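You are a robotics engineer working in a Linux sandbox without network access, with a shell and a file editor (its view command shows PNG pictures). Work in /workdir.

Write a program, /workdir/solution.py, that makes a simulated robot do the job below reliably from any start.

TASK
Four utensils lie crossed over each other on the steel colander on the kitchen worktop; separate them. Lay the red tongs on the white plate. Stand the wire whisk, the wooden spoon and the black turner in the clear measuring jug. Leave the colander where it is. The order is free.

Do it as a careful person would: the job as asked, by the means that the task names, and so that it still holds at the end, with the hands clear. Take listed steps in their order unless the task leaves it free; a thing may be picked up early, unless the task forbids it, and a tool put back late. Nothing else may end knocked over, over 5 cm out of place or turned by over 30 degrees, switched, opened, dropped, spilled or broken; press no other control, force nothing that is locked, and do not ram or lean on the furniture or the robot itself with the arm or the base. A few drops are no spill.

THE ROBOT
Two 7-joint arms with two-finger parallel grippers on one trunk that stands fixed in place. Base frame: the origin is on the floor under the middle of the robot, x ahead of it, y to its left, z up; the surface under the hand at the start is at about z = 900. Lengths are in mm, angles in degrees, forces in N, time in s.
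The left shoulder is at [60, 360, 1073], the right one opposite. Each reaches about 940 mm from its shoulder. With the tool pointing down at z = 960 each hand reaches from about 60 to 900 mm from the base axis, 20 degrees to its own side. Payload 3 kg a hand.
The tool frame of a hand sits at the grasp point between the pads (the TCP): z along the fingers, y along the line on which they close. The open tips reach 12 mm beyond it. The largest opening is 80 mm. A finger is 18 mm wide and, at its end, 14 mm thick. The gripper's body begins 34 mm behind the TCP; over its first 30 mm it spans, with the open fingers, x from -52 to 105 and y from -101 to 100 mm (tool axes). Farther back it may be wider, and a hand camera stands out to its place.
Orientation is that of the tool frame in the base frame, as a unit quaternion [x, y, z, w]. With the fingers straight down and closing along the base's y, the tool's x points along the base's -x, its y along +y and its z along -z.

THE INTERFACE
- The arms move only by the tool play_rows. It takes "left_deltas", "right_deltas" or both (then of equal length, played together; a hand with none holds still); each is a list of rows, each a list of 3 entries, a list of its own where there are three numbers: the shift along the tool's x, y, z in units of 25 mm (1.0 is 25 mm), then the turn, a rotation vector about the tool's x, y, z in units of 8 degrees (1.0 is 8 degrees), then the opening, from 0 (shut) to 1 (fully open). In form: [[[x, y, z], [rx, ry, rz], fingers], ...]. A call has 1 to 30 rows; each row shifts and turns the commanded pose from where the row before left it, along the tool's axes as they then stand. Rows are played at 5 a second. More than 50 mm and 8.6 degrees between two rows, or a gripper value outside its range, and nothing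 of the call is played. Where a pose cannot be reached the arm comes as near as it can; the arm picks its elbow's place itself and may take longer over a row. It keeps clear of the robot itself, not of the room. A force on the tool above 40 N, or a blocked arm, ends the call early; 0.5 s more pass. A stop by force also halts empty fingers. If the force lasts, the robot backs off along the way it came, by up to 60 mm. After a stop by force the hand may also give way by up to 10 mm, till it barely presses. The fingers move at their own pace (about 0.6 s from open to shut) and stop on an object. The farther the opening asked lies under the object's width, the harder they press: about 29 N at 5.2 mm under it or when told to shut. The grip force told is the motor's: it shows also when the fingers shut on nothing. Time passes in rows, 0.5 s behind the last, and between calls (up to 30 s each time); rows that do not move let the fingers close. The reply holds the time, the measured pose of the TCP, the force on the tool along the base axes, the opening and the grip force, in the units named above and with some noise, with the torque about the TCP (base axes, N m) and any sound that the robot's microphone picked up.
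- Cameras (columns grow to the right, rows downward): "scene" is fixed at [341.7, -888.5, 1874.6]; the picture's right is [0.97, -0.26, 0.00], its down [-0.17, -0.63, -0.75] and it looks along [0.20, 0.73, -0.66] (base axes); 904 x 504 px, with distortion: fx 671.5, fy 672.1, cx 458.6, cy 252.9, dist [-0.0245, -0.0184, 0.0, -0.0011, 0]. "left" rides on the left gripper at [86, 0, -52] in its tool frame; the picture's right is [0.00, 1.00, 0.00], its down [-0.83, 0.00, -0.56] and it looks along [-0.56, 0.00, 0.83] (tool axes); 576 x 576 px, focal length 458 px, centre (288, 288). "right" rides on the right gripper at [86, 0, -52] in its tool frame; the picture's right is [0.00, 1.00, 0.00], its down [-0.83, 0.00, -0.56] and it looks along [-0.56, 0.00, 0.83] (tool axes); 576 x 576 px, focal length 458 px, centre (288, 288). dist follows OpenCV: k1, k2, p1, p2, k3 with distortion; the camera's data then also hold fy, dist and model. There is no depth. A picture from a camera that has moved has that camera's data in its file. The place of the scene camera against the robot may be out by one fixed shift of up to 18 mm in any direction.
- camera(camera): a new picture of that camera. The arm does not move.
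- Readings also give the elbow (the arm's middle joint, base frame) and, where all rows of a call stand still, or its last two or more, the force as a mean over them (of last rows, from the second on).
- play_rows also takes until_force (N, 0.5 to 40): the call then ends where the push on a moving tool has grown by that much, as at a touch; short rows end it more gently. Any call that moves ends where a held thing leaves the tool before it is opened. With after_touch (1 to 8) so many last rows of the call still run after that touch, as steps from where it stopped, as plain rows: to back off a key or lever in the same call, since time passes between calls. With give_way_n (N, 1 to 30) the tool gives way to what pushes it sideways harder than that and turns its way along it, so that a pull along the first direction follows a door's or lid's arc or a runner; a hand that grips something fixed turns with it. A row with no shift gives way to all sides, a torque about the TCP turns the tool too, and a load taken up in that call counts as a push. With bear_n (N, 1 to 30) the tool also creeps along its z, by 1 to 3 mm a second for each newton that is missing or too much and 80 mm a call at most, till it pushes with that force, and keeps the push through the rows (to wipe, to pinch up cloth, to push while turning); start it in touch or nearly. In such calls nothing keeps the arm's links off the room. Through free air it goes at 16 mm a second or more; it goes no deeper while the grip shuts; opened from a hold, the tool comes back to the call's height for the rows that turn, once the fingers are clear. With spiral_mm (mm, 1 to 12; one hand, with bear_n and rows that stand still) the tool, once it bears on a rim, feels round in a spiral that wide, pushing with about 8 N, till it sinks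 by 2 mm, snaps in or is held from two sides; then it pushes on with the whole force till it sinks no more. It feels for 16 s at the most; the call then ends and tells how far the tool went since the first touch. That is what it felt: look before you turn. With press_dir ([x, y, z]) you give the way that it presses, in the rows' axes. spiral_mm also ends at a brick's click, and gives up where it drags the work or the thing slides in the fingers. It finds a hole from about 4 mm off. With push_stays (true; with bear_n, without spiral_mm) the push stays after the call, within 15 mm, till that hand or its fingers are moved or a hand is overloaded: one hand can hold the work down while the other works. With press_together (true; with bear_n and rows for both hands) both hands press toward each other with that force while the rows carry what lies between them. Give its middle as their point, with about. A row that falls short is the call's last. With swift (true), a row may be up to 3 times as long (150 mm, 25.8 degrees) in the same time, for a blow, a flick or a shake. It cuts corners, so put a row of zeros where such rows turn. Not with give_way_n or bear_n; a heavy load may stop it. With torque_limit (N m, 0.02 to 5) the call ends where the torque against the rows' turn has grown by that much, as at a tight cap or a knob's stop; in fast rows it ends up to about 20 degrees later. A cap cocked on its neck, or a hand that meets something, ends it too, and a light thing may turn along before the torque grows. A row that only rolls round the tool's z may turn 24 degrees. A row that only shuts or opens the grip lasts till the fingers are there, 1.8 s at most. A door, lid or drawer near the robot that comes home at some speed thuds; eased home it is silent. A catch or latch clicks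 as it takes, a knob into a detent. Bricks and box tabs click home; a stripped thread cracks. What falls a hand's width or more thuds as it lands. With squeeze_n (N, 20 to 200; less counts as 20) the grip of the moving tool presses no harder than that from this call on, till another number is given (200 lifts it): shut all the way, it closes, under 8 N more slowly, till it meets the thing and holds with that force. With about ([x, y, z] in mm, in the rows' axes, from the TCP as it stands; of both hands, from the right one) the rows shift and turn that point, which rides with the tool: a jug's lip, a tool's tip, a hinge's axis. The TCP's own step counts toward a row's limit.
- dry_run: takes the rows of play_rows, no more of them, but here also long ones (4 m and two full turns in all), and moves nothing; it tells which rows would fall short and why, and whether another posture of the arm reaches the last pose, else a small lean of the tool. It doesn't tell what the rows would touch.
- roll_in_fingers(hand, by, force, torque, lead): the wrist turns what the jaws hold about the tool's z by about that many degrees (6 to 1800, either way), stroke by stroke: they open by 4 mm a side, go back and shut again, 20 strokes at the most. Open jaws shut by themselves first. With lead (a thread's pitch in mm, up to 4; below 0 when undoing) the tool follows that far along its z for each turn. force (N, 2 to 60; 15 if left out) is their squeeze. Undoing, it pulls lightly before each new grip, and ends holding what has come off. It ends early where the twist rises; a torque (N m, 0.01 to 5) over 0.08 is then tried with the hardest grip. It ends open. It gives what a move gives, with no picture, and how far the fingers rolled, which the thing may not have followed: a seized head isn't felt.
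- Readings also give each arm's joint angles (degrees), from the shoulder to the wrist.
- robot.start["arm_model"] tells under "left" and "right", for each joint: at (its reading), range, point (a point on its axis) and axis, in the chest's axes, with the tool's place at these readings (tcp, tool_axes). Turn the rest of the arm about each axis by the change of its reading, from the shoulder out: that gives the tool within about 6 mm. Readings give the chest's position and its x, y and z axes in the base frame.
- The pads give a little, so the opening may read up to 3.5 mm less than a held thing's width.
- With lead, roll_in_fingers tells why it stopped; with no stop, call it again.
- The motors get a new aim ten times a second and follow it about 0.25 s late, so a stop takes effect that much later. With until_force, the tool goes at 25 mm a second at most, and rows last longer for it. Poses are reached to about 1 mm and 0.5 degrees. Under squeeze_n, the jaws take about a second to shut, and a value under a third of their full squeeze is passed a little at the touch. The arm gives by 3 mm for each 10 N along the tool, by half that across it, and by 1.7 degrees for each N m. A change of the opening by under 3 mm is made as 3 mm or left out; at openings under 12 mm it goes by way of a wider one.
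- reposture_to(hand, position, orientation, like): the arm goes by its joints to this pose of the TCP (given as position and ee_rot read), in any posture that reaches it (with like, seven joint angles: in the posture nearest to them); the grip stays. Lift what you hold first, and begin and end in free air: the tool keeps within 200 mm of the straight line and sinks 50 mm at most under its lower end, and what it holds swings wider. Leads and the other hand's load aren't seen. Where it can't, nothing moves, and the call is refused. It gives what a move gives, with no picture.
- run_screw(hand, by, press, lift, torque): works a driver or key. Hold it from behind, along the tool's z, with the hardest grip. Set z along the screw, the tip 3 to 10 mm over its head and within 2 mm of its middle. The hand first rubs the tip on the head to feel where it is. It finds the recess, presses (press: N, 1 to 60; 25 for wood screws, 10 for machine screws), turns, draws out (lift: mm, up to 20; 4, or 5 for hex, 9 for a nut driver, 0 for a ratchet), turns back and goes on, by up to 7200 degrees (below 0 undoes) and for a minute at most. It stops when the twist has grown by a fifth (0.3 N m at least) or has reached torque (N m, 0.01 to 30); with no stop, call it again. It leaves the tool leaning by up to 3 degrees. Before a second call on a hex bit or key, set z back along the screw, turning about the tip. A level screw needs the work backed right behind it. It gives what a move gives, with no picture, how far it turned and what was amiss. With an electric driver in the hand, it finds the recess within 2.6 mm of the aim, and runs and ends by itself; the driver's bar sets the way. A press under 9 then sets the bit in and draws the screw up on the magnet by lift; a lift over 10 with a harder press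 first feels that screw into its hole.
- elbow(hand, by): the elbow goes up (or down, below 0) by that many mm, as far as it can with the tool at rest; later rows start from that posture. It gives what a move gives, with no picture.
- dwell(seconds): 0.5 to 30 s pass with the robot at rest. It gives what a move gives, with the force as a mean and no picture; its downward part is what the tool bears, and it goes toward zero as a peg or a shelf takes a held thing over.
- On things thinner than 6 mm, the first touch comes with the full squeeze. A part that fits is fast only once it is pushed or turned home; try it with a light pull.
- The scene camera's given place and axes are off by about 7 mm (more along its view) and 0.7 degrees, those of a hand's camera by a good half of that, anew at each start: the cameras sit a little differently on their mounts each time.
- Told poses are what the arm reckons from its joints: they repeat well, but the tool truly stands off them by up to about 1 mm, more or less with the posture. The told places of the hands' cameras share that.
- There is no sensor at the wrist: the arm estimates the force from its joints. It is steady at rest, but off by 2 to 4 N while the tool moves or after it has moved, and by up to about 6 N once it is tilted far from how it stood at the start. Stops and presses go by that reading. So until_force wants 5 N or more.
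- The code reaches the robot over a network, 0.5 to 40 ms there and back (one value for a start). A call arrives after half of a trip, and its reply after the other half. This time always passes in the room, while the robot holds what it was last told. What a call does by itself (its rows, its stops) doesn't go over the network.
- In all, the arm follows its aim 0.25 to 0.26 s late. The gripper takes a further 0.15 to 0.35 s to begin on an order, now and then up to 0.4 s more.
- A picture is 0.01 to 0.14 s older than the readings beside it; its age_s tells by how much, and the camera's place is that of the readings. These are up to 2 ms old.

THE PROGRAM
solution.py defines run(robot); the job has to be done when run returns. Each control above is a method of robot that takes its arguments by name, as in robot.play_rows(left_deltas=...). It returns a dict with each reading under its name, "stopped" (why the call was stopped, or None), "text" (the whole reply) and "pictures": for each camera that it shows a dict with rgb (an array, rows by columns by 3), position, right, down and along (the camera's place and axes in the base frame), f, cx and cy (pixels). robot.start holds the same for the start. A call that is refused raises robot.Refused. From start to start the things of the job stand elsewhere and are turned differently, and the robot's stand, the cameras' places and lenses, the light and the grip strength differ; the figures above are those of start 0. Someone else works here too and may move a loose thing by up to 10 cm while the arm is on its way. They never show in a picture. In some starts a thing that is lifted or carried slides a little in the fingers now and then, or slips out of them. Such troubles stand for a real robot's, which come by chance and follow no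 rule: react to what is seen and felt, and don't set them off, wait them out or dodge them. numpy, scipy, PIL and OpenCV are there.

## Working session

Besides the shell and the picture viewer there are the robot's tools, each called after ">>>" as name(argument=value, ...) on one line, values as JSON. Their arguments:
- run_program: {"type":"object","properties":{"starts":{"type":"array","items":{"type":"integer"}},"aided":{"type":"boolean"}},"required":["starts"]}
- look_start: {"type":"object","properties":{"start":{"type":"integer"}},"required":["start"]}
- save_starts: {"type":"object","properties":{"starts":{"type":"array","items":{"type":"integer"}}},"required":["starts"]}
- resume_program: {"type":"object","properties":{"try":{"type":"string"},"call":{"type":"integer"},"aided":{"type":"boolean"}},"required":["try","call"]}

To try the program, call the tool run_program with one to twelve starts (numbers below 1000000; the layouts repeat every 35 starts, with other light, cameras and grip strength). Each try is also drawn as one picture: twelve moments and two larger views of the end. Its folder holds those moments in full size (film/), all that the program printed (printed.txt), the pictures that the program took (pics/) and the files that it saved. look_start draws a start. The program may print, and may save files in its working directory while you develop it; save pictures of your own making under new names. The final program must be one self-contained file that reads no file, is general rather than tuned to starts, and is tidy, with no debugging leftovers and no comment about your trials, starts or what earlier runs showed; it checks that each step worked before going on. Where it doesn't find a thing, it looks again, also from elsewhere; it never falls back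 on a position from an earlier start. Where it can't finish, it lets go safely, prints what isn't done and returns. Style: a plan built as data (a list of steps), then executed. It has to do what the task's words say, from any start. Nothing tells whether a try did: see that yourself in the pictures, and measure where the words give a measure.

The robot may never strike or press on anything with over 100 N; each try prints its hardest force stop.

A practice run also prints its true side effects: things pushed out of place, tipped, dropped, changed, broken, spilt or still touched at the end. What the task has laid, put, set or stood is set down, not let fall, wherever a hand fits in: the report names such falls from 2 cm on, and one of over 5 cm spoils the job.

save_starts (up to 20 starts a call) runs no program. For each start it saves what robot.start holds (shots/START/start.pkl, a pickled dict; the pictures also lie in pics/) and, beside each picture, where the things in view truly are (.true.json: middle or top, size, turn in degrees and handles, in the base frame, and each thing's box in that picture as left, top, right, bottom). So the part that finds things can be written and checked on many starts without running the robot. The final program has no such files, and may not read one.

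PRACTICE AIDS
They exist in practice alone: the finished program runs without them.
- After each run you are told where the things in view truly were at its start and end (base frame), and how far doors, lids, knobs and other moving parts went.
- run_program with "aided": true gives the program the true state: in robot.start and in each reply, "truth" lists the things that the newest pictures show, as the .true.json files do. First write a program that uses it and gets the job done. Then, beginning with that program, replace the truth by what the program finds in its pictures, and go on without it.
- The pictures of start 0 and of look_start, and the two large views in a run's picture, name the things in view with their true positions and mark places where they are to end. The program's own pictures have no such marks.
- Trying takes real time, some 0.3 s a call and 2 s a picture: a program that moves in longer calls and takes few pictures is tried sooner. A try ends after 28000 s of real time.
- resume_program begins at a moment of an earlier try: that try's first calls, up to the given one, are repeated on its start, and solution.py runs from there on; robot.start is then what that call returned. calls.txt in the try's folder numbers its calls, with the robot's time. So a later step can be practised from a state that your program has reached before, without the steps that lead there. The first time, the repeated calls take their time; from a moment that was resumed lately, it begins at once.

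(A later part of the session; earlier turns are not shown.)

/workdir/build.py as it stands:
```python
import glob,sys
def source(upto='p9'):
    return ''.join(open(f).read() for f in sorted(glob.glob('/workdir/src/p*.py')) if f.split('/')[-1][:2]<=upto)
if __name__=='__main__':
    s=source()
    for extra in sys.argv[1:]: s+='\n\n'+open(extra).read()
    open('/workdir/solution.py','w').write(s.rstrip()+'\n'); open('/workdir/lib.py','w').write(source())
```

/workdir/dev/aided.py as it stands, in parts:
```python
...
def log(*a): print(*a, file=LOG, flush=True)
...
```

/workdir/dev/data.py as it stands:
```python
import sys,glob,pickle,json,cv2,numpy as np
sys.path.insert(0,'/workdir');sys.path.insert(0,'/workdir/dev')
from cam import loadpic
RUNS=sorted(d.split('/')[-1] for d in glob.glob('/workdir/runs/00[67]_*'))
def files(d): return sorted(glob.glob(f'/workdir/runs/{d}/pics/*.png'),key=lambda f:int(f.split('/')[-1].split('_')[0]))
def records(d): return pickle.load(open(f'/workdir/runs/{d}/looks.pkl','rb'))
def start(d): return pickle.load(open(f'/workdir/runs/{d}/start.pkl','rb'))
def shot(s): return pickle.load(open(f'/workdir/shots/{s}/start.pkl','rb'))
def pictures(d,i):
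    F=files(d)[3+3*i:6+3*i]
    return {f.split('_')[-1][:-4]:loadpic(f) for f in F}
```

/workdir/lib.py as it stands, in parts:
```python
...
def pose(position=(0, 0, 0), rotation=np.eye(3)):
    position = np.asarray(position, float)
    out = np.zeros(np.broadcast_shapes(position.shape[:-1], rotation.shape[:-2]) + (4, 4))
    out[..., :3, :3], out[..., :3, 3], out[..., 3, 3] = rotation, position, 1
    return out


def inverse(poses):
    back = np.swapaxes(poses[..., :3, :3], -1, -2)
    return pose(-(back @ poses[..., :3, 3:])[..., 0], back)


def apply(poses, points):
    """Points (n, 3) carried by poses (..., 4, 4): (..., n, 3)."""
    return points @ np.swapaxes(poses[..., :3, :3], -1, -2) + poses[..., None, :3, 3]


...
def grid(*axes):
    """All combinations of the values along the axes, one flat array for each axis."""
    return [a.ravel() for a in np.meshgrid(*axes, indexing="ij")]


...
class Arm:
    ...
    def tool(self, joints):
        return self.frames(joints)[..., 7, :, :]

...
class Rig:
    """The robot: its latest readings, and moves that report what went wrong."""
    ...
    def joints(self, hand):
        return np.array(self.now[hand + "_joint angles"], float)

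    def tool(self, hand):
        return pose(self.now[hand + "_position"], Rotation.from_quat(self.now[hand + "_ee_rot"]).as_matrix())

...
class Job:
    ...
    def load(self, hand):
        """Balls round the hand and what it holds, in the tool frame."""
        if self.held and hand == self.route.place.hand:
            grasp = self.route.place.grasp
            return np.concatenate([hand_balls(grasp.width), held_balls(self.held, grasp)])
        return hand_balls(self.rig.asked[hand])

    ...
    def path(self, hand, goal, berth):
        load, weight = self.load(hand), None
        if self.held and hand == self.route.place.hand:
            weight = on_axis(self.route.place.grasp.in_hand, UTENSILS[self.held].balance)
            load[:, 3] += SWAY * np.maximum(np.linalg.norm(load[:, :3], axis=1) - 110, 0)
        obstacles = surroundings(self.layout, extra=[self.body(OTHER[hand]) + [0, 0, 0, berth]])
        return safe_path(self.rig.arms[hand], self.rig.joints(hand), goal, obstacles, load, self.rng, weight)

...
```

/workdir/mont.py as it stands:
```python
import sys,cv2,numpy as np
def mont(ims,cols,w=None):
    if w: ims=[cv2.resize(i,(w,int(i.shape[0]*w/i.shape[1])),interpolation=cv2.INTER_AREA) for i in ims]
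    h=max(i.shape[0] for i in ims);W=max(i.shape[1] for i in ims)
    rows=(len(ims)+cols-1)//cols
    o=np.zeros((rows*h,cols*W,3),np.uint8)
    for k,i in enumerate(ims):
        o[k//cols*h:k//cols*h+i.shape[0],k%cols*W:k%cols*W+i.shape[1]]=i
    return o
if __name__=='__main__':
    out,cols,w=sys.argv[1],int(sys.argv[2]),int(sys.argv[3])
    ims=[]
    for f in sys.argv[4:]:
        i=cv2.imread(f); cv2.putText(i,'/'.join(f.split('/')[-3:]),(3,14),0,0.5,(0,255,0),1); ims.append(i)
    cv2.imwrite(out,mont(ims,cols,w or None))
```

View /workdir/v/a.png

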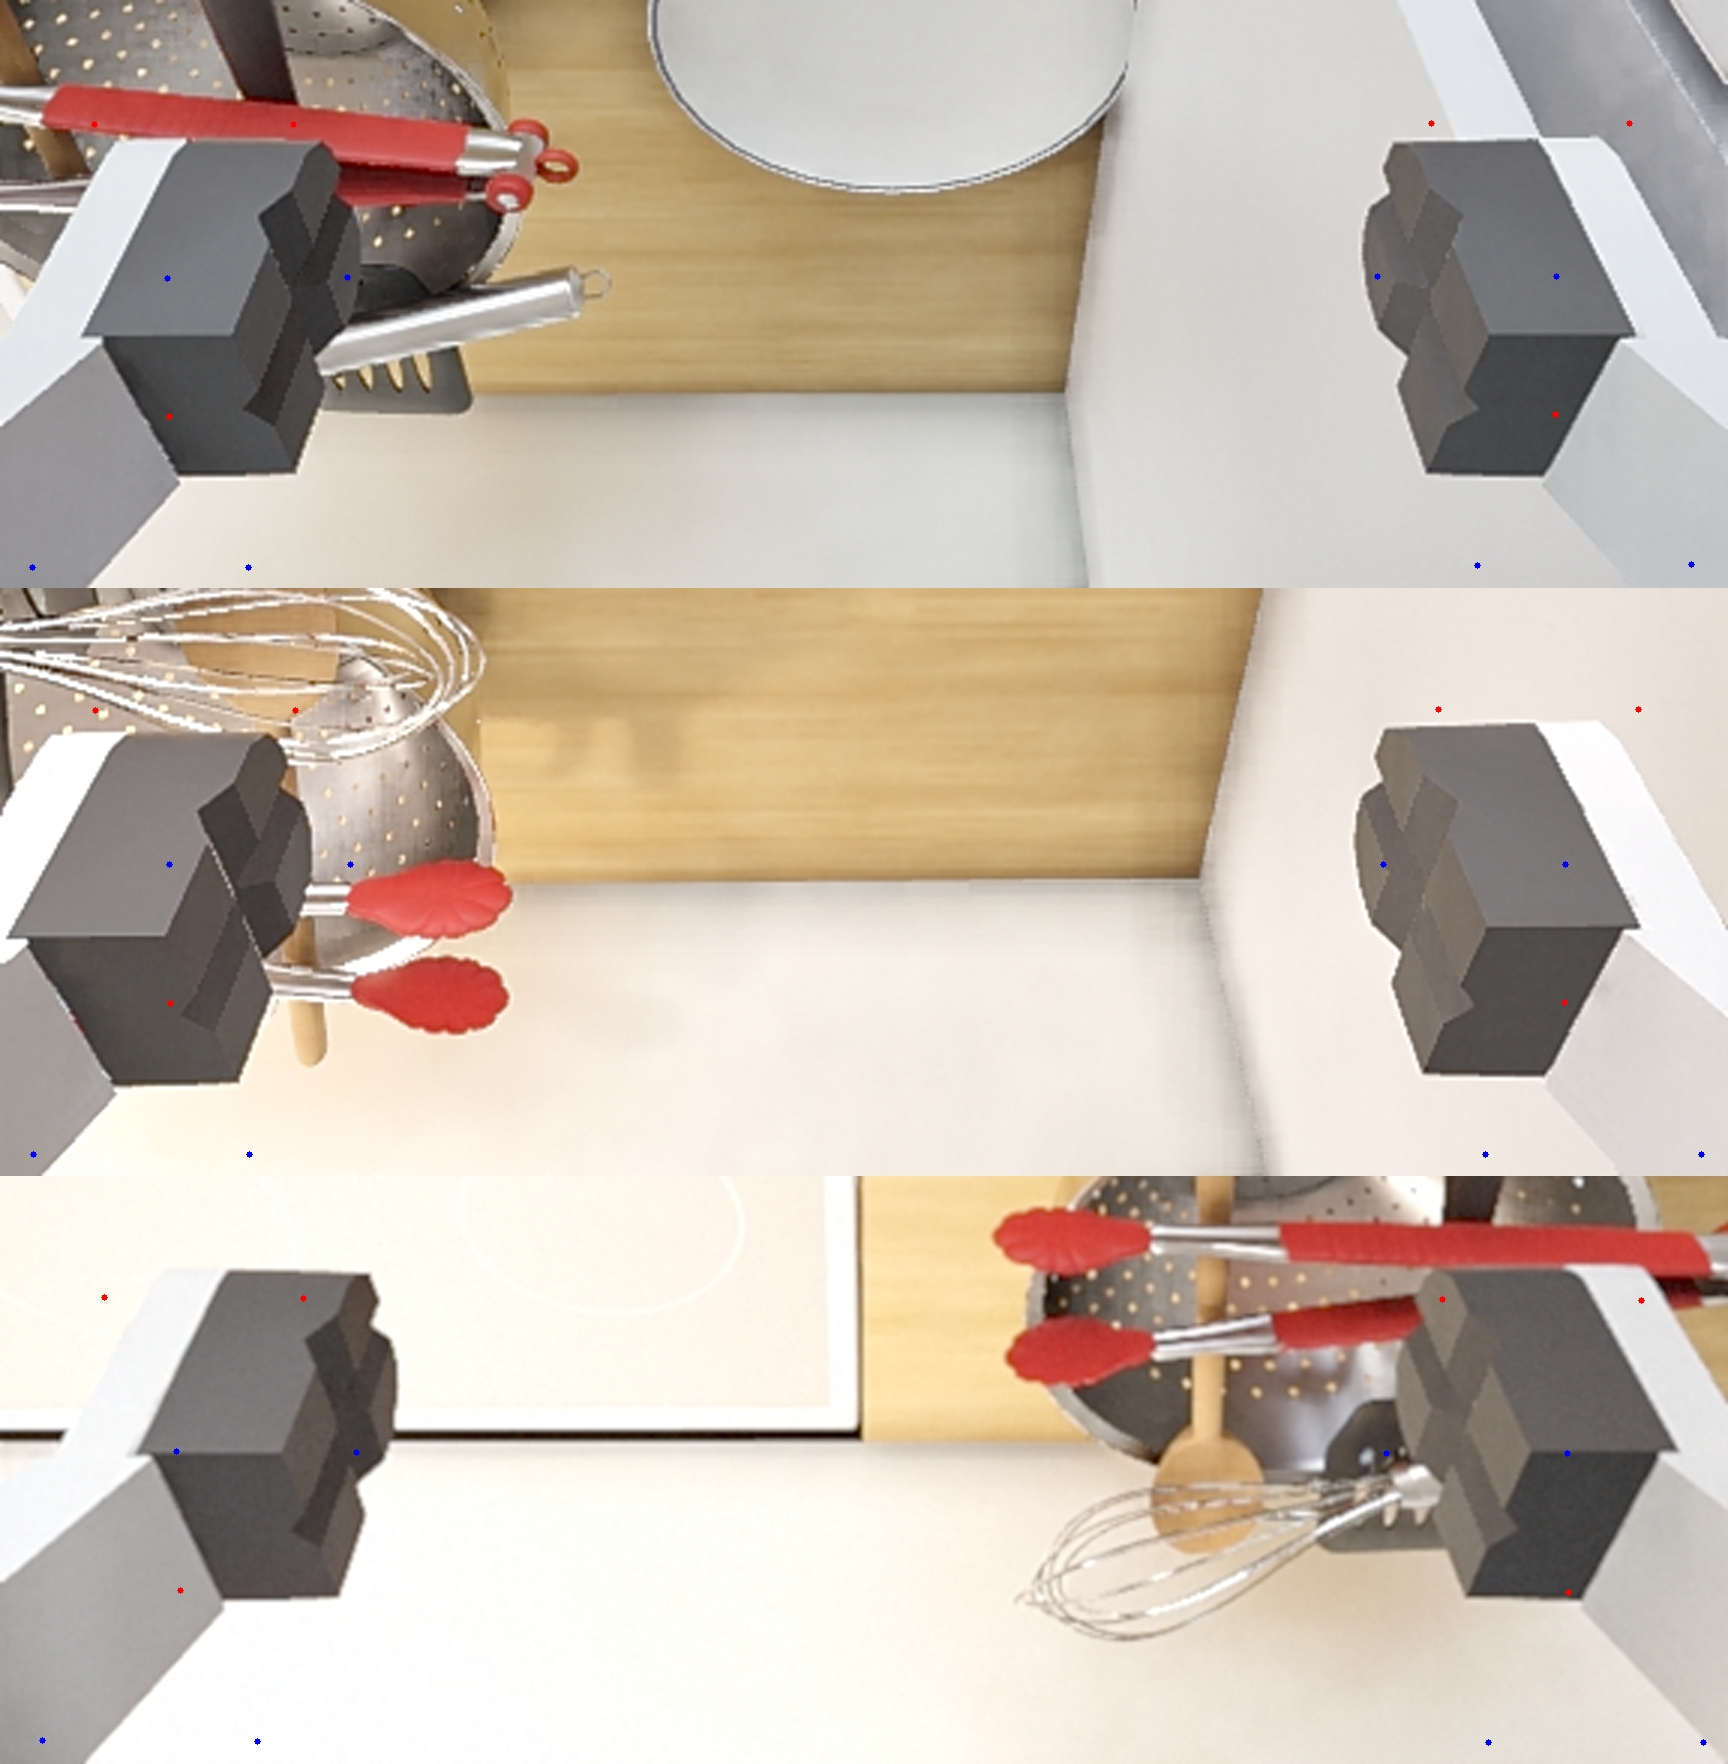

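```bash
cd /workdir && python3 - <<'E'
import sys;sys.path.insert(0,'dev')
from data import *
from lib import *
np.set_printoptions(precision=2,suppress=True,linewidth=150)
print({(shot(s)['pictures']['scene'].get('model'),tuple(shot(s)['pictures']['scene'].get('dist',())),shot(s)['pictures']['scene']['rgb'].shape) for s in range(37)})
obs=[[(232,335),(85,335),(185,141),(325,143),(296,472),(178,475),(103,338),(1490,335),(1636,334),(1542,139),(1393,143),(1426,472),(1543,475),(1620,338)],
[(163,937),(8,937),(118,736),(270,735),(239,1082),(115,1085),(28,940),(1489,927),(1638,927),(1537,724),(1385,730),(1423,1073),(1545,1076),(1622,930)],
[(281,1453),(136,1453),(228,1271),(371,1274),(338,1597),(222,1598),(155,1456),(1531,1452),(1677,1450),(1577,1268),(1430,1272),(1468,1597),(1581,1598),(1657,1453)]]
obs=np.array(obs,float);obs[...,1]-=np.array([0,588,1176])[:,None];obs=(obs-1)/3+[0,380]
S=shot(8);r=Rig(type('R',(),{'start':S}));M=r.mounts['left'];print(M,r.mounts['right'])
def pts(p):
    w,z0,z1,yb,yc,yd,yf,yg,zd,z2=p
    a=np.array([(w,40,z0),(w,yb,z0),(w,yc,z1),(w,yd,zd),(-w,40,z0),(-w,yf,z2),(w,yg,z2)])
    return np.concatenate([a*[1,-1,1],a])
def res(x):
    P=pts(x[:10]);o=[]
    for k in range(3):
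        e=x[10+6*k:16+6*k];C=M@pose(e[:3],Rotation.from_rotvec(np.radians(e[3:])).as_matrix())
        q=apply(inverse(C),P);o+=[(q[:,:2]/q[:,2:]*458.1+287.5-obs[k]).ravel()/0.5,e/[3,3,3,.4,.4,.4]]
    return np.concatenate(o)
f=least_squares(res,[8.75,-7,11,50,50,41,49,49,11,-7]+[0]*18);print(f.x[:10]);print(f.x[10:].reshape(3,6));print(np.abs(f.fun).max(),f.fun.std())
E
```

```text
{('radial', (np.float64(-0.0245), np.float64(-0.0184), np.float64(0.0), np.float64(-0.0011), np.float64(0.0)), (504, 904, 3))}
[[  0.    -0.83  -0.56  86.6 ]
 [  1.     0.     0.    -0.17]
 [ -0.    -0.56   0.83 -52.1 ]
 [  0.     0.     0.     1.  ]] [[  0.    -0.83  -0.56  86.6 ]
 [  1.    -0.     0.     0.7 ]
 [ -0.    -0.56   0.83 -52.5 ]
 [  0.     0.     0.     1.  ]]
[ 8.55 -2.07 12.93 49.28 49.25 38.62 48.15 48.06 12.67 -2.25]
[[ 0.53 -3.25 -1.7  -0.5  -0.25  0.05]
 [ 2.43 -1.15  2.25 -0.   -0.02  0.33]
 [-2.22  1.14 -2.77  0.12 -0.31  0.13]]
1.9319967109785097 0.7226217975333836
```

```bash
cd /workdir && cat > src/p6_views.py <<'E'

# ---------------------------------------------------------------------------------- pictures

def camera_pose(picture):
    return pose(picture["position"], np.column_stack([picture["right"], picture["down"], picture["along"]]))


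def blurred(image, sigma):
    return cv2.GaussianBlur(image, (0, 0), sigma)


def sample(image, spots):
    """The image's values at spots (n, m), given as column + 1j * row; 0 outside."""
    return cv2.remap(image, spots.astype(np.complex64).view(np.float32).reshape(*spots.shape, 2), None, cv2.INTER_LINEAR)


def hues(rgb):
    """Lightness, redness and yellowness, on scales that a camera's gains only shift."""
    mix = np.array([(0.3, 0.45, 0.25), (1, -1, 0), (0.5, 0.5, -1)], np.float32)
    return np.log((rgb.astype(np.float32) + 20) / 275) @ mix.T


def thin_edges(colours):
    """Edges one pixel wide, as complex numbers: strength up to 1, at twice the edge's angle."""
    smooth = blurred(colours, 0.8)
    slope = cv2.Sobel(smooth, -1, 0, 1, scale=1 / 8) - 1j * cv2.Sobel(smooth, -1, 1, 0, scale=1 / 8)
    double = (slope * slope).sum(-1)
    power = np.abs(double) + 1e-9
    rows, columns = np.indices(power.shape)
    across = 1j * np.sqrt(double / power)
    crest = np.all([power >= sample(power, columns + 1j * rows + side * across) for side in (-1, 1)], 0)
    return (crest * double / (power + 0.008 ** 2 + 6 * np.median(power))).astype(np.complex64)
E
python3 build.py && python3 - <<'E'
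import sys;sys.path.insert(0,'dev')
from data import *
from lib import *
from mont import mont
ims=[]
for d,i,c in (('007_start35',1,'right'),('007_start35',1,'left'),('007_start35',1,'scene'),('007_start38',1,'left'),('007_start38',1,'right'),('007_start50',2,'right')):
    P=pictures(d,i)[c];rgb=P['rgb']
    if c=='scene': rgb=rgb[:,250:250+576]
    E=thin_edges(hues(rgb));v=E.view(np.float32).reshape(*E.shape,2);s=1.3
    v=blurred(v,s)*s*2.5;E=v[...,0]+1j*v[...,1]
    h=np.dstack([(np.angle(E)/np.pi*90+90),np.full(E.shape,200),np.clip(np.abs(E),0,1)*255]).astype('u1')
    ims.append(np.vstack([rgb[...,::-1],cv2.cvtColor(h,cv2.COLOR_HSV2BGR)]))
cv2.imwrite('v/a.png',mont(ims[:3],3));cv2.imwrite('v/b.png',mont(ims[3:],3))
E
```

```text
(no output)
```

View /workdir/v/a.png

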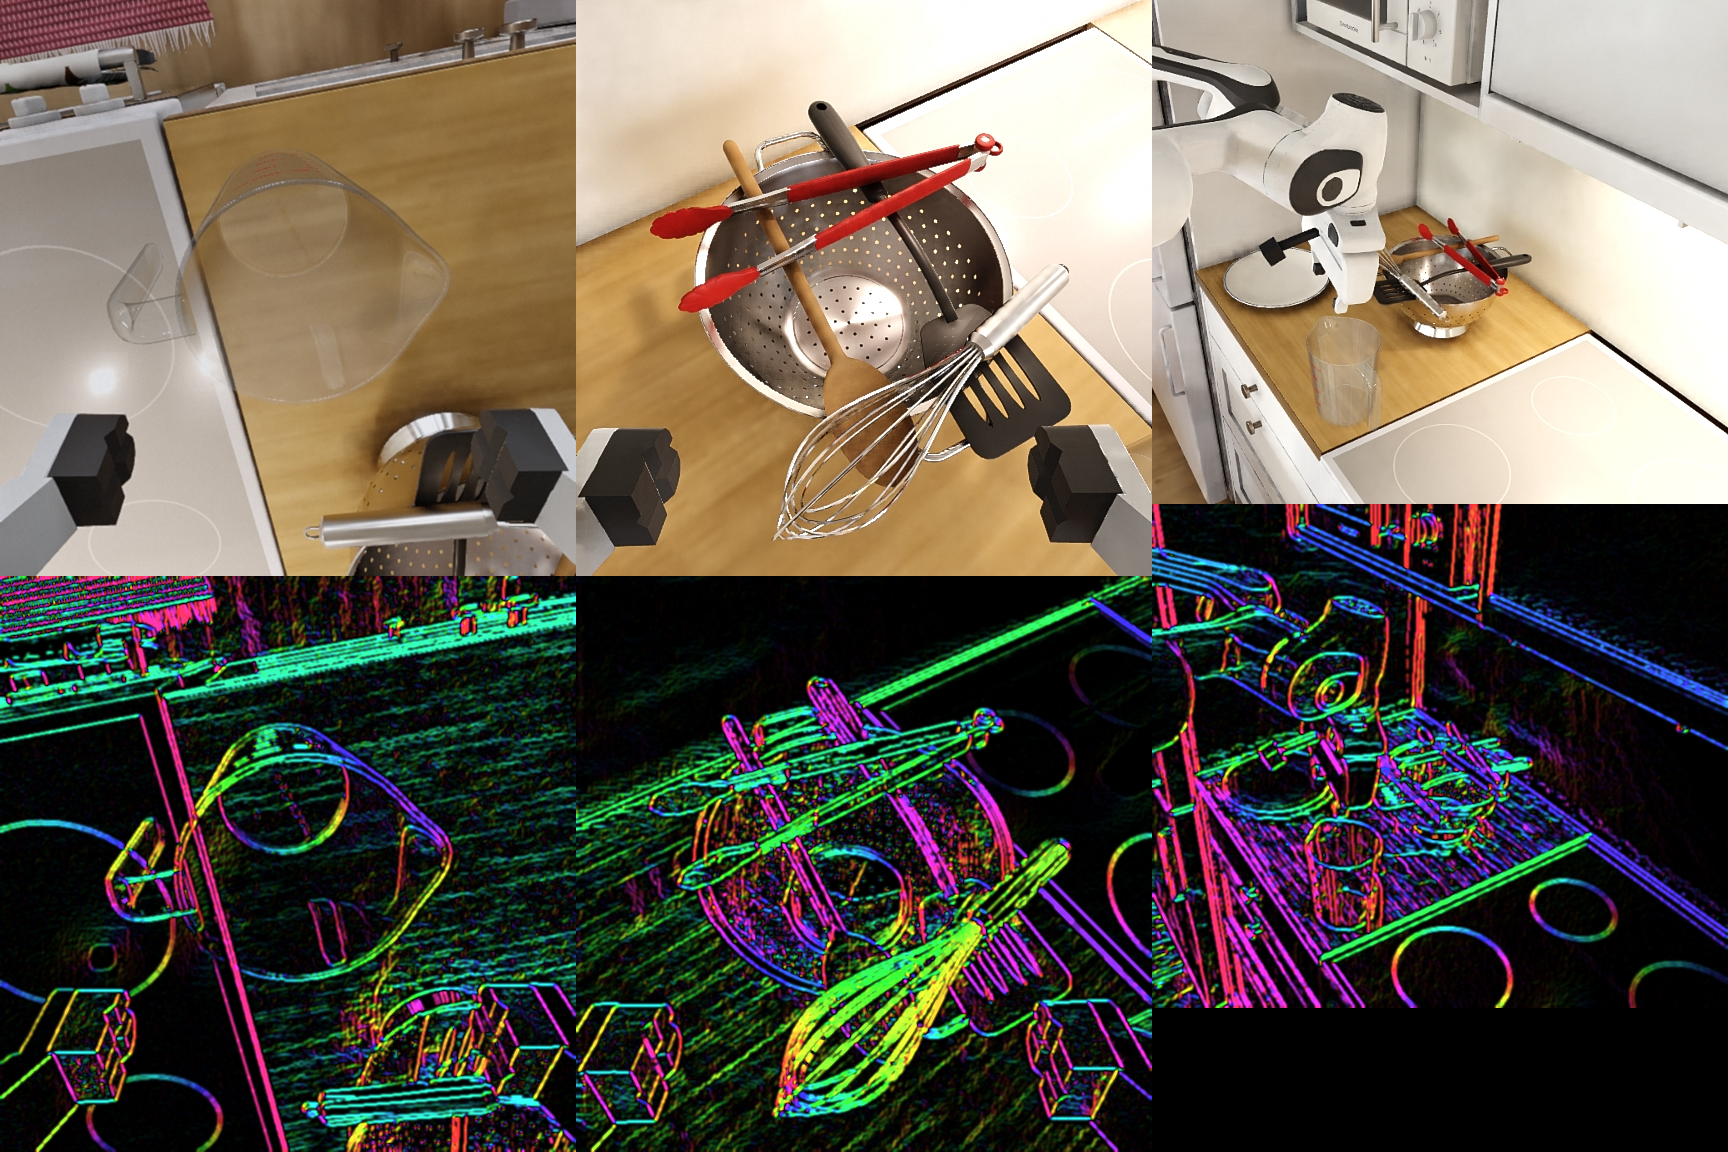

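```bash
cd /workdir && cat > src/p6_views.py <<'E'

# ---------------------------------------------------------------------------------- pictures

def camera_pose(picture):
    return pose(picture["position"], np.column_stack([picture["right"], picture["down"], picture["along"]]))


def blurred(image, sigma):
    return cv2.GaussianBlur(image, (0, 0), sigma)


def sample(image, spots):
    """The image's values at spots (n, m), given as column + 1j * row; 0 outside."""
    spots = np.ascontiguousarray(spots, np.complex64)
    return cv2.remap(image, spots.view(np.float32).reshape(*spots.shape, 2), None, cv2.INTER_LINEAR)


def hues(rgb):
    """Lightness, redness and yellowness, on scales that a camera's gains only shift."""
    mix = np.array([(0.3, 0.45, 0.25), (1, -1, 0), (0.5, 0.5, -1)], np.float32)
    return np.log((rgb.astype(np.float32) + 20) / 275) @ mix.T


def thin_edges(colours):
    """Edges one pixel wide, as vectors: their strength, up to 1, at twice their angle."""
    smooth = blurred(colours, 0.8)
    run = cv2.Sobel(smooth, -1, 0, 1, scale=1 / 8) - 1j * cv2.Sobel(smooth, -1, 1, 0, scale=1 / 8)
    double = (run * run).sum(-1)
    power = np.abs(double) + 1e-9
    rows, columns = np.indices(power.shape)
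    across = 1j * np.sqrt(double / power)
    crest = np.all([power >= sample(power, columns + 1j * rows + side * across) for side in (-1, 1)], 0)
    edges = 1.4 * crest * double / (power + blurred(power, 3) + 0.008 ** 2 + 6 * np.median(power))
    return np.dstack([edges.real, edges.imag]).astype(np.float32)


class View:
    """A picture without its distortion, and the camera that took it."""

    def __init__(self, name, picture):
        self.name, self.told, self.focal = name, camera_pose(picture), picture["f"]
        self.camera, self.centre = self.told, complex(picture["cx"] - 0.5, picture["cy"] - 0.5)
        rgb = np.asarray(picture["rgb"])
        if picture.get("dist") is not None:
            lens, plain = (np.array([(self.focal, 0, self.centre.real), (0, fy, self.centre.imag), (0, 0, 1)])
                           for fy in (picture.get("fy", self.focal), self.focal))
            source = cv2.initUndistortRectifyMap(lens, np.array(picture["dist"]), None, plain, rgb.shape[1::-1], cv2.CV_32FC1)
            rgb = cv2.remap(rgb, *source, cv2.INTER_CUBIC, borderMode=cv2.BORDER_REPLICATE)
        self.rgb, self.colours = rgb, hues(rgb)
        self.edges = thin_edges(self.colours)
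        self.edge_map = cache(self.spread_edges)

    def spread_edges(self, sigma):
        wide = blurred(self.edges, sigma) * sigma * 2.5
        size = np.linalg.norm(wide, axis=-1, keepdims=True) + 1e-6
        return wide * (np.tanh(size) / size).astype(np.float32)

    def project(self, seen):
        """Spots and depths of points in the camera's frame."""
        depth = np.maximum(seen[..., 2], 1)
        return self.centre + self.focal * (seen[..., 0] + 1j * seen[..., 1]) / depth, depth


def nudges(steps):
    """Poses from steps (..., 6): a shift, and a rotation vector in degrees."""
    return pose(steps[..., :3], Rotation.from_rotvec(steps[..., 3:], degrees=True).as_matrix())


def climb(rate, spread, rng, rounds=12, count=150):
    """The step for which rate(steps) is highest, sought by drawing steps ever closer round the best."""
    middle, scatter = np.zeros(len(spread)), np.diag(spread)
    for _ in range(rounds):
        steps = middle + rng.normal(size=(count, len(scatter))) @ scatter
        best = steps[np.argsort(-rate(steps))[:count // 7]]
        middle, scatter = best.mean(0), (best - middle) / len(best) ** 0.5
    return middle
E
python3 build.py && cat > dev/padfit.py <<'E'
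import sys;sys.path.insert(0,'dev')
from data import *
from lib import *
np.set_printoptions(precision=2,suppress=True,linewidth=150)
MOUNT=pose((86,0,-52),np.column_stack([(0,1,0),(-0.8274,0,-0.5616),(-0.5616,0,0.8274)]))
def pts(p):
    w,z0,z1,yb,yc,yd,yf,yg,zd,z2=p
    return np.array([(w,40,z0),(w,yb,z0),(w,yc,z1),(w,yd,zd),(-w,40,z0),(-w,yf,z2),(w,yg,z2)])
P=pts([8.55,-2.07,12.93,49.28,49.25,38.62,48.15,48.06,12.67,-2.25])
def segs(P):
    A,B,C,D,E,F,G=P;o=[]
    for a,b,n in ((A,B,6),(B,C,8),(C,D*.8+C*.2,5),(E,F,5),(F,G,6)):
        l=np.linspace(a,b,n+1);o+=[np.stack([l[:-1],l[1:]],1)]
    o=np.concatenate(o);return np.concatenate([o,o*[1,-1,1]])
def rate(v,seg,cams,sigma):
    s,d=v.project(apply(inverse(cams),seg.reshape(-1,3)));s=s.reshape(len(cams),-1,2)
    run=s[...,1]-s[...,0];run=(run/np.abs(run))**2;e=sample(v.edge_map(sigma),s.mean(-1))
    return (e[...,0]*run.real+e[...,1]*run.imag).mean(1)
rng=np.random.default_rng(0);out=[];seg=segs(P)
for s in range(37):
    S=shot(s)
    for c in ('left','right'):
        v=View(c,S['pictures'][c]);T=pose(S[c+'_position'],Rotation.from_quat(S[c+'_ee_rot']).as_matrix());M=inverse(T)@v.told
        g=np.stack(grid(*[np.arange(-8,8.1,1)]*3,[0],[0],[0]),-1).astype(float)
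        e=g[rate(v,seg,MOUNT@nudges(g),4.).argmax()]
        for sg,sp in ((2.5,1),(1.3,.3)):
            e=e+climb(lambda st:rate(v,seg,MOUNT@nudges(e+st),sg),np.array([1,1,1,0,0,.4])*sp,rng)
        out.append(e);print(s,c,e[[0,1,2,5]],rate(v,seg,(MOUNT@nudges(e))[None],1.3),M[:3,3]) if s<8 or rate(v,seg,(MOUNT@nudges(e))[None],1.3)<0.55 else 0
out=np.array(out);print(out.mean(0),out.std(0),np.abs(out).max(0),out[::2].mean(0),out[1::2].mean(0))
E
python3 dev/padfit.py
```

```text
0 left [-1.05  2.68 -2.02  0.36] [0.74] [ 86.3  -0.1 -51.9]
0 right [-6.35 -1.63  0.77 -0.05] [0.6] [ 86.6   0.7 -52. ]
1 left [-0.84 -2.74  5.48 -0.12] [0.72] [ 86.2   0.  -52.3]
1 right [-1.28  2.82  5.54 -0.11] [0.71] [ 86.4  -0.6 -52.4]
2 left [-0.96 -8.19  4.24 -0.74] [0.3] [ 86.1   -0.23 -52.27]
2 right [ 0.64 -2.38 10.47 -0.21] [0.53] [ 86.9   0.5 -52.2]
3 left [-2.29 -4.04  6.85  0.14] [0.63] [ 86.6   0.2 -51.9]
3 right [ 1.93 -4.59  8.78  0.08] [0.47] [ 86.1   -0.37 -52.3 ]
4 left [ 3.11 -3.94 -4.76 -0.23] [0.74] [ 86.3   -0.1  -52.17]
4 right [-1.5   2.28  1.79  0.13] [0.76] [ 86.    0.1 -52.2]
5 left [-4.57 -5.18  1.11  0.93] [0.33] [ 86.4    0.13 -52.27]
5 right [ 6.11  1.11 -5.07 -0.11] [0.74] [ 86.2  -0.7 -52.4]
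6 left [ 0.02 -5.97  4.62 -0.11] [0.68] [ 86.3    0.   -52.17]
6 right [-4.75 -2.43 -0.61 -0.2 ] [0.75] [ 87.1  -0.3 -52.2]
7 left [-2.12 -1.34  1.64  0.27] [0.68] [ 86.7   0.2 -52.1]
7 right [ 3.65 -4.29  5.54  0.31] [0.61] [ 86.5  -0.8 -52.7]
8 right [-4.83 -7.88  3.69 -0.14] [0.49] [ 86.6   0.7 -52.5]
13 right [ 1.99 -3.21  8.97  0.09] [0.53] [ 85.7  -0.3 -52.2]
22 right [-2.78 -4.7   7.01  0.09] [0.43] [ 86.9  -0.5 -52.2]
28 left [ 2.4   1.56 11.91  0.24] [0.52] [ 86.5   0.1 -51.8]
31 right [ 4.01 -6.84  4.7   0.5 ] [0.24] [ 86.21   0.63 -52.23]
[ 0.25 -1.7   1.91  0.    0.    0.06] [2.52 2.54 4.41 0.   0.   0.28] [ 6.35  8.19 11.91  0.    0.    0.93] [ 0.44 -1.98  1.02  0.    0.    0.03] [ 0.07 -1.41  2.79  0.    0.    0.09]
```

```bash
cd /workdir && python3 - <<'E'
import sys;sys.path.insert(0,'dev')
from data import *
from lib import *
np.set_printoptions(precision=3,suppress=True,linewidth=150)
d='007_start38';R=records(d);rig=Rig(type('R',(),{'start':start(d)}))
print(start(d)['right_ee_rot'],start(d)['right_position'])
for i in range(0,29,3):
    rig.now=R[i]['now'];P=pictures(d,i)
    for c in ('right',):
        M=inverse(rig.tool(c))@camera_pose(P[c]);F=inverse(rig.arms[c].tool(rig.joints(c)))@camera_pose(P[c])
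        print(rig.now[c+'_ee_rot'],M[:3,3],M[:3,2],F[:3,3],F[:3,2])
E
```

```text
[0.001, 1.0, -0.001, -0.001] [452.8, -269.5, 1348.8]
[0.001, 1.0, -0.001, -0.001] [ 87.205  -0.079 -52.126] [-0.563  0.002  0.826] [ 87.44    0.098 -52.45 ] [-0.563  0.001  0.827]
[0.732, 0.626, 0.205, -0.175] [ 86.809  -0.608 -51.879] [-0.56  -0.001  0.828] [ 87.247  -0.304 -53.06 ] [-0.56   0.001  0.829]
[0.952, 0.169, 0.252, -0.046] [ 86.012  -0.506 -52.384] [-0.562 -0.     0.827] [ 85.7    -1.369 -52.365] [-0.562 -0.002  0.827]
[0.309, 0.908, -0.128, 0.251] [ 86.899  -0.174 -52.67 ] [-0.562 -0.001  0.827] [ 87.592   0.221 -52.919] [-0.561  0.002  0.828]
[0.342, 0.899, -0.054, 0.269] [ 87.199  -0.1   -52.718] [-0.562 -0.001  0.827] [ 86.744   0.053 -52.752] [-0.562  0.001  0.827]
[0.647, -0.029, 0.696, 0.309] [ 86.902   0.032 -52.862] [-0.563 -0.001  0.826] [ 87.437   0.092 -52.891] [-0.562 -0.001  0.827]
[-0.328, 0.943, -0.037, 0.042] [ 86.525   0.51  -52.03 ] [-0.565  0.001  0.825] [ 86.556   0.352 -52.343] [-0.565  0.     0.825]
[0.299, 0.922, 0.22, -0.113] [ 87.004  -0.126 -52.278] [-0.561  0.003  0.828] [ 87.369   0.241 -51.9  ] [-0.561  0.002  0.828]
[0.33, 0.941, -0.028, 0.073] [ 87.288  -0.095 -52.034] [-0.562  0.002  0.827] [ 86.898  -0.053 -52.467] [-0.562  0.002  0.827]
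[0.77, -0.306, 0.56, 0.028] [ 86.256   0.035 -52.754] [-0.562 -0.002  0.827] [ 86.533  -0.144 -52.62 ] [-0.562 -0.001  0.827]
```

```bash
cd /workdir && python3 - <<'E'
import sys;sys.path.insert(0,'dev')
from data import *
from lib import *
np.set_printoptions(precision=4,suppress=True,linewidth=150)
d='007_start35';R=records(d)
for i in range(3,8):
    P=pictures(d,i);n=R[i]['now'];print(n['left_position'],n['left_ee_rot'],P['left']['position'],P['left']['along'])
for i in range(8,14):
    P=pictures(d,i);n=R[i]['now'];print(n['right_position'],n['right_ee_rot'],P['right']['position'],P['right']['along'])
E
```

```text
[238.7, 340.2, 1214.7] [-0.042, 0.894, -0.391, 0.213] [ 139.1  354.9 1216.3] [ 0.8508 -0.4287 -0.3039]
[238.7, 340.0, 1214.7] [-0.043, 0.894, -0.391, 0.213] [ 139.1  354.7 1216.3] [ 0.8506 -0.4291 -0.3039]
[238.7, 340.0, 1214.7] [-0.042, 0.894, -0.391, 0.213] [ 139.2  354.6 1216.3] [ 0.8505 -0.4292 -0.3039]
[238.7, 340.0, 1214.7] [-0.042, 0.894, -0.391, 0.213] [ 139.2  354.6 1216.3] [ 0.8505 -0.4292 -0.3038]
[238.7, 339.7, 1214.7] [-0.042, 0.894, -0.392, 0.212] [ 139.2  354.5 1216.3] [ 0.8504 -0.4295 -0.3039]
[640.9, -404.8, 1217.1] [0.129, 0.693, 0.595, -0.387] [ 603.  -478.  1276.4] [ 0.059   0.9221 -0.3824]
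[640.9, -404.5, 1217.0] [0.129, 0.693, 0.595, -0.387] [ 602.8 -478.2 1276.4] [ 0.0589  0.9221 -0.3823]
[640.9, -404.8, 1217.0] [0.129, 0.693, 0.595, -0.387] [ 602.8 -478.1 1276.5] [ 0.0588  0.9221 -0.3824]
[641.0, -404.6, 1217.0] [0.129, 0.693, 0.595, -0.387] [ 602.9 -477.8 1276.4] [ 0.0587  0.9221 -0.3824]
[641.1, -404.6, 1216.9] [0.129, 0.693, 0.595, -0.387] [ 602.8 -477.9 1276.5] [ 0.0587  0.9221 -0.3824]
[640.9, -404.4, 1217.0] [0.129, 0.693, 0.595, -0.387] [ 602.8 -477.7 1276.5] [ 0.0586  0.9222 -0.3823]
```

```bash
cd /workdir && cat > dev/padfit.py <<'E'
import sys;sys.path.insert(0,'dev')
from data import *
from lib import *
from mont import mont
np.set_printoptions(precision=2,suppress=True,linewidth=150)
MOUNT=pose((86.5,0,-52.3),np.column_stack([(0,1,0),(-0.8271,0,-0.5620),(-0.5620,0,0.8271)]))
def pts(p):
    w,z0,z1,yb,yc,yd,yf,yg,zd,z2,ya,dx=p
    return np.array([(w,ya,z0),(w,yb,z0),(w,yc,z1),(w,yd,zd),(-w,ya,z0),(-w,yf,z2),(w,yg,z2)])+[dx,0,0]
def segs(P):
    A,B,C,D,E,F,G=P;o=[]
    for a,b,n in ((A,B,6),(B,C,8),(C,D*.8+C*.2,5),(E,F,5),(F,G,6)):
        l=np.linspace(a,b,n+1);o+=[np.stack([l[:-1],l[1:]],1)]
    o=np.concatenate(o);return np.concatenate([o,o*[1,-1,1]])
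def rate(v,seg,cams,sigma):
    s,d=v.project(apply(inverse(cams),seg.reshape(-1,3)));s=s.reshape(len(cams),-1,2)
    run=s[...,1]-s[...,0];run=(run/np.abs(run))**2;e=sample(v.edge_map(sigma),s.mean(-1))
    return (e[...,0]*run.real+e[...,1]*run.imag).mean(1)
rng=np.random.default_rng(0);p=np.array([8.55,-2.07,12.93,49.28,49.25,38.62,48.15,48.06,12.67,-2.25,40,0]);seg=segs(pts(p))
V=[View(c,shot(s)['pictures'][c]) for s in range(37) for c in ('left','right')]
g=np.stack(grid(np.arange(-9,9.1,1),np.arange(-11,11.1,1),np.arange(-16,18.1,1.5),[0],[0],[0]),-1).astype(float)
out=[g[rate(v,seg,MOUNT@nudges(g),3.).argmax()] for v in V]
for it in range(4):
    for k,v in enumerate(V):
        e=out[k]
        for sg,sp in ((2.5,1),(1.3,.3))[it>0:]: e=e+climb(lambda st:rate(v,seg,MOUNT@nudges(e+st),sg),np.array([1,1,1,0,0,.4])*sp,rng,8)
        out[k]=e
    sc=np.array([rate(v,seg,(MOUNT@nudges(e))[None],1.3)[0] for v,e in zip(V,out)]);o=np.array(out)
    print(sc.mean(),np.sort(sc)[:6],np.argsort(sc)[:6],o.mean(0),o.std(0),np.abs(o).max(0));print(p)
    C=[(MOUNT@nudges(e))[None] for e in out]
    def total(steps): return np.array([np.mean([rate(v,sg,c,1.3)[0] for v,c in zip(V[::2],C[::2])]) for sg in (segs(pts(p+s)) for s in steps)])
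    p=p+climb(total,np.array([.3]*10+[0.,0.]),rng,8,70);seg=segs(pts(p))
pickle.dump((p,out),open('/tmp/pad.pkl','wb'))
ims=[]
for k in list(np.argsort(sc)[:4])+[0,1]:
    im=cv2.resize(V[k].rgb[360:,:,::-1],None,fx=1.7,fy=1.7,interpolation=cv2.INTER_CUBIC);s,_=V[k].project(apply(inverse(MOUNT@nudges(out[k])),seg.reshape(-1,3)))
    for z in s: cv2.circle(im,(int((z.real+.5)*1.7),int((z.imag-360+.5)*1.7)),1,(0,255,0),-1)
    ims.append(im)
cv2.imwrite('v/a.png',mont(ims,2))
E
python3 dev/padfit.py
```

```text
0.6817035914777978 [0.31 0.39 0.43 0.46 0.47 0.49] [ 4 63 45 10  7 17] [ 0.26 -1.4   2.65  0.    0.    0.06] [2.48 2.61 4.74 0.   0.   0.25] [ 6.36 11.12 14.56  0.    0.    0.71]
[ 8.55 -2.07 12.93 49.28 49.25 38.62 48.15 48.06 12.67 -2.25 40.    0.  ]
0.6872090186044115 [0.31 0.4  0.45 0.47 0.48 0.5 ] [ 4 63 45 10  7 17] [ 0.26 -1.41  2.66  0.    0.    0.06] [2.47 2.61 4.74 0.   0.   0.24] [ 6.32 11.21 14.45  0.    0.    0.7 ]
[ 8.56 -2.1  13.   49.28 49.24 38.53 48.15 48.07 12.82 -2.21 40.    0.  ]
0.6883565750092954 [0.3  0.4  0.45 0.47 0.48 0.5 ] [ 4 63 45 10  7 17] [ 0.27 -1.41  2.68  0.    0.    0.06] [2.48 2.61 4.75 0.   0.   0.24] [ 6.34 11.23 14.51  0.    0.    0.7 ]
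[ 8.57 -2.1  12.99 49.32 49.17 38.55 48.09 48.09 12.86 -2.21 40.    0.  ]
0.6899308489324188 [0.3  0.4  0.45 0.47 0.49 0.5 ] [ 4 63 45 10  7 17] [ 0.27 -1.41  2.67  0.    0.    0.06] [2.48 2.62 4.75 0.   0.   0.24] [ 6.3  11.27 14.53  0.    0.    0.71]
[ 8.51 -2.07 13.07 49.35 49.19 38.52 48.04 48.07 12.96 -2.28 40.    0.  ]
```

View /workdir/v/a.png

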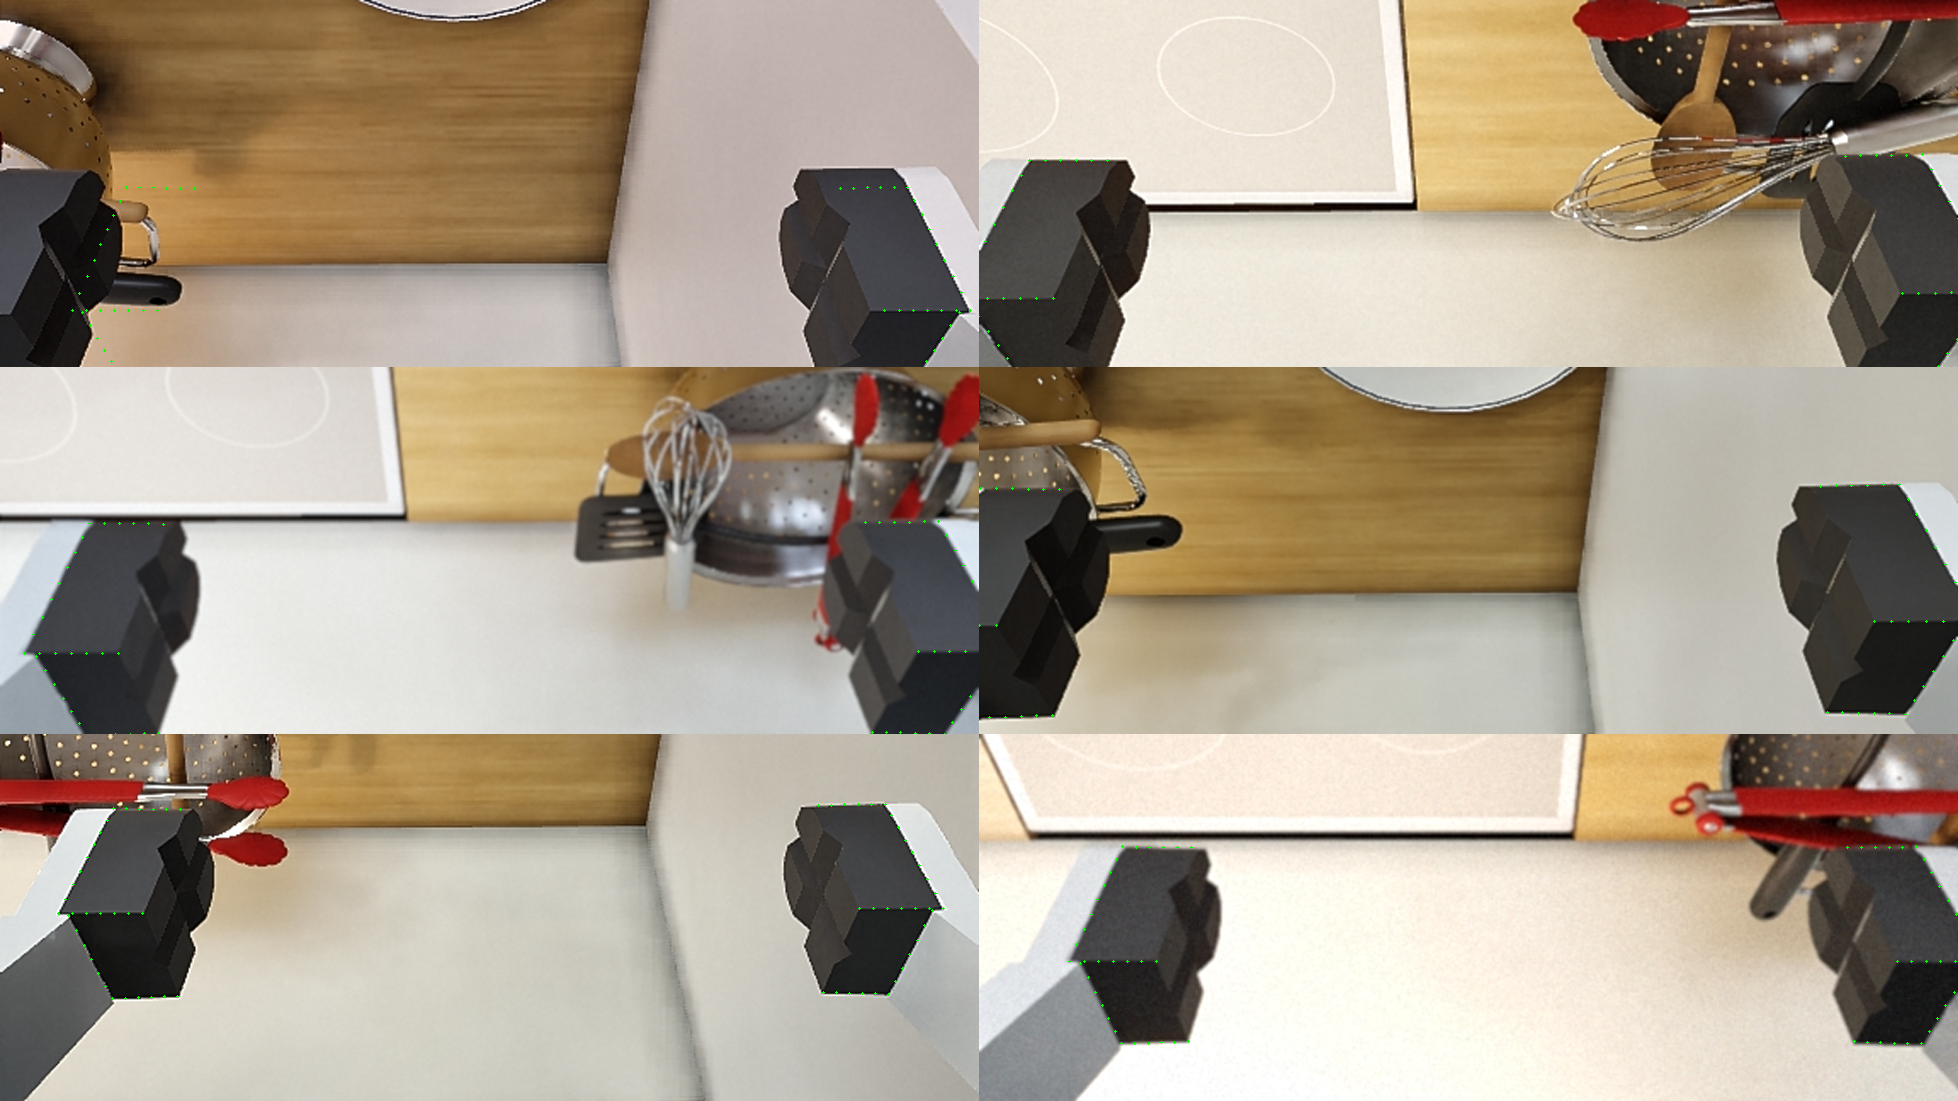

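```bash
cd /workdir && python3 - <<'E'
import sys;sys.path.insert(0,'dev')
from data import *
from lib import *
np.set_printoptions(precision=1,suppress=True,linewidth=150)
MOUNT=pose((86.5,0,-52.3),np.column_stack([(0,1,0),(-0.8271,0,-0.5620),(-0.5620,0,0.8271)]))
p,out=pickle.load(open('/tmp/pad.pkl','rb'));o=np.array(out);good=np.ones(74,bool);good[4]=False
m=o[good].mean(0);print(m);shift=-MOUNT[:3,:3]@m[:3]*[1,0,1]
w,z0,z1,yb,yc,yd,yf,yg,zd,z2,ya,dx=p
P=np.array([(w,ya,z0),(w,yb,z0),(w,yc,z1),(w,yd,zd),(-w,ya,z0),(-w,yf,z2),(w,yg,z2)])
C=MOUNT@nudges(out[16])
Q=[]
for X,Y in ((1393,143),(1383,172),(1372,207),(1364,245),(1368,290),(1380,328),(1398,385),(1426,472)):
    d=C[:3,:3]@[((X-1)/3-287.5)/458.1,((Y-1)/3+380-287.5)/458.1,1];Q.append(C[:3,3]+d*((39.3 if Y<380 else 39.8)-C[1,3])/d[1])
eye=MOUNT[:3,3]
for A in (P,np.array(Q)): print((A+shift-eye)*1.025+eye)
E
```

```text
[ 0.3 -1.3  2.7  0.   0.   0.1]
[[  7.   41.   -3.8]
 [  7.   50.6  -3.8]
 [  7.   50.5  11.7]
 [  7.   39.5  11.6]
 [-10.3  41.   -3.8]
 [-10.3  49.1  -4.1]
 [  7.   49.3  -4.1]]
[[  5.5  40.3  12.7]
 [  2.   40.3  12.7]
 [ -2.2  40.3  12.6]
 [ -6.2  40.3  12. ]
 [ -8.4  40.3   9.5]
 [ -8.5  40.3   6.3]
 [-10.   40.8   2.6]
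 [-10.2  40.8  -3.9]]
```

```bash
cd /workdir && python3 - <<'E'
import sys;sys.path.insert(0,'dev')
from data import *
from lib import *
np.set_printoptions(precision=1,suppress=True,linewidth=150)
MOUNT=pose((86.5,0,-52.3),np.column_stack([(0,1,0),(-0.8271,0,-0.5620),(-0.5620,0,0.8271)]))
p,out=pickle.load(open('/tmp/pad.pkl','rb'));o=np.array(out);good=np.ones(74,bool);good[4]=False
m=o[good].mean(0);shift=-MOUNT[:3,:3]@m[:3]*[1,0,1]
w,z0,z1,yb,yc,yd,yf,yg,zd,z2,ya,dx=p
P=np.array([(w,ya,z0),(w,yb,z0),(w,yc,z1),(w,yd,zd),(-w,ya,z0),(-w,yf,z2),(w,yg,z2)])
C=MOUNT@nudges(out[16])
Q=[]
for X,Y in ((1393,143),(1383,172),(1372,207),(1364,245),(1368,290),(1380,328),(1398,385),(1426,472)):
    d=C[:3,:3]@[((X-1)/3-287.5)/458.1,((Y-1)/3+380-287.5)/458.1,1];Q.append(C[:3,3]+d*(39.8-C[1,3])/d[1])
eye=MOUNT[:3,3]
for A in (P,np.array(Q)): print((A+shift-eye)*1.005+eye)
E
cat > dev/cal.py <<'E'
# calibrated views of recorded runs (dev)
import sys;sys.path.insert(0,'/workdir/dev')
from data import *
from lib import *
MOUNT=pose((86.5,0,-52.3),np.column_stack([(0,1,0),(-0.8271,0,-0.5620),(-0.5620,0,0.8271)]))
E
```

```text
[[ 8.5 40.2 -4.8]
 [ 8.5 49.6 -4.8]
 [ 8.5 49.5 10.5]
 [ 8.5 38.7 10.3]
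 [-8.4 40.2 -4.8]
 [-8.4 48.2 -5. ]
 [ 8.5 48.3 -5. ]]
[[ 6.  40.  12.2]
 [ 2.5 40.  12.3]
 [-1.6 40.  12.2]
 [-5.6 40.  11.6]
 [-7.7 40.   9.1]
 [-7.9 40.   5.9]
 [-8.1 40.   1.5]
 [-8.3 40.  -4.8]]
```

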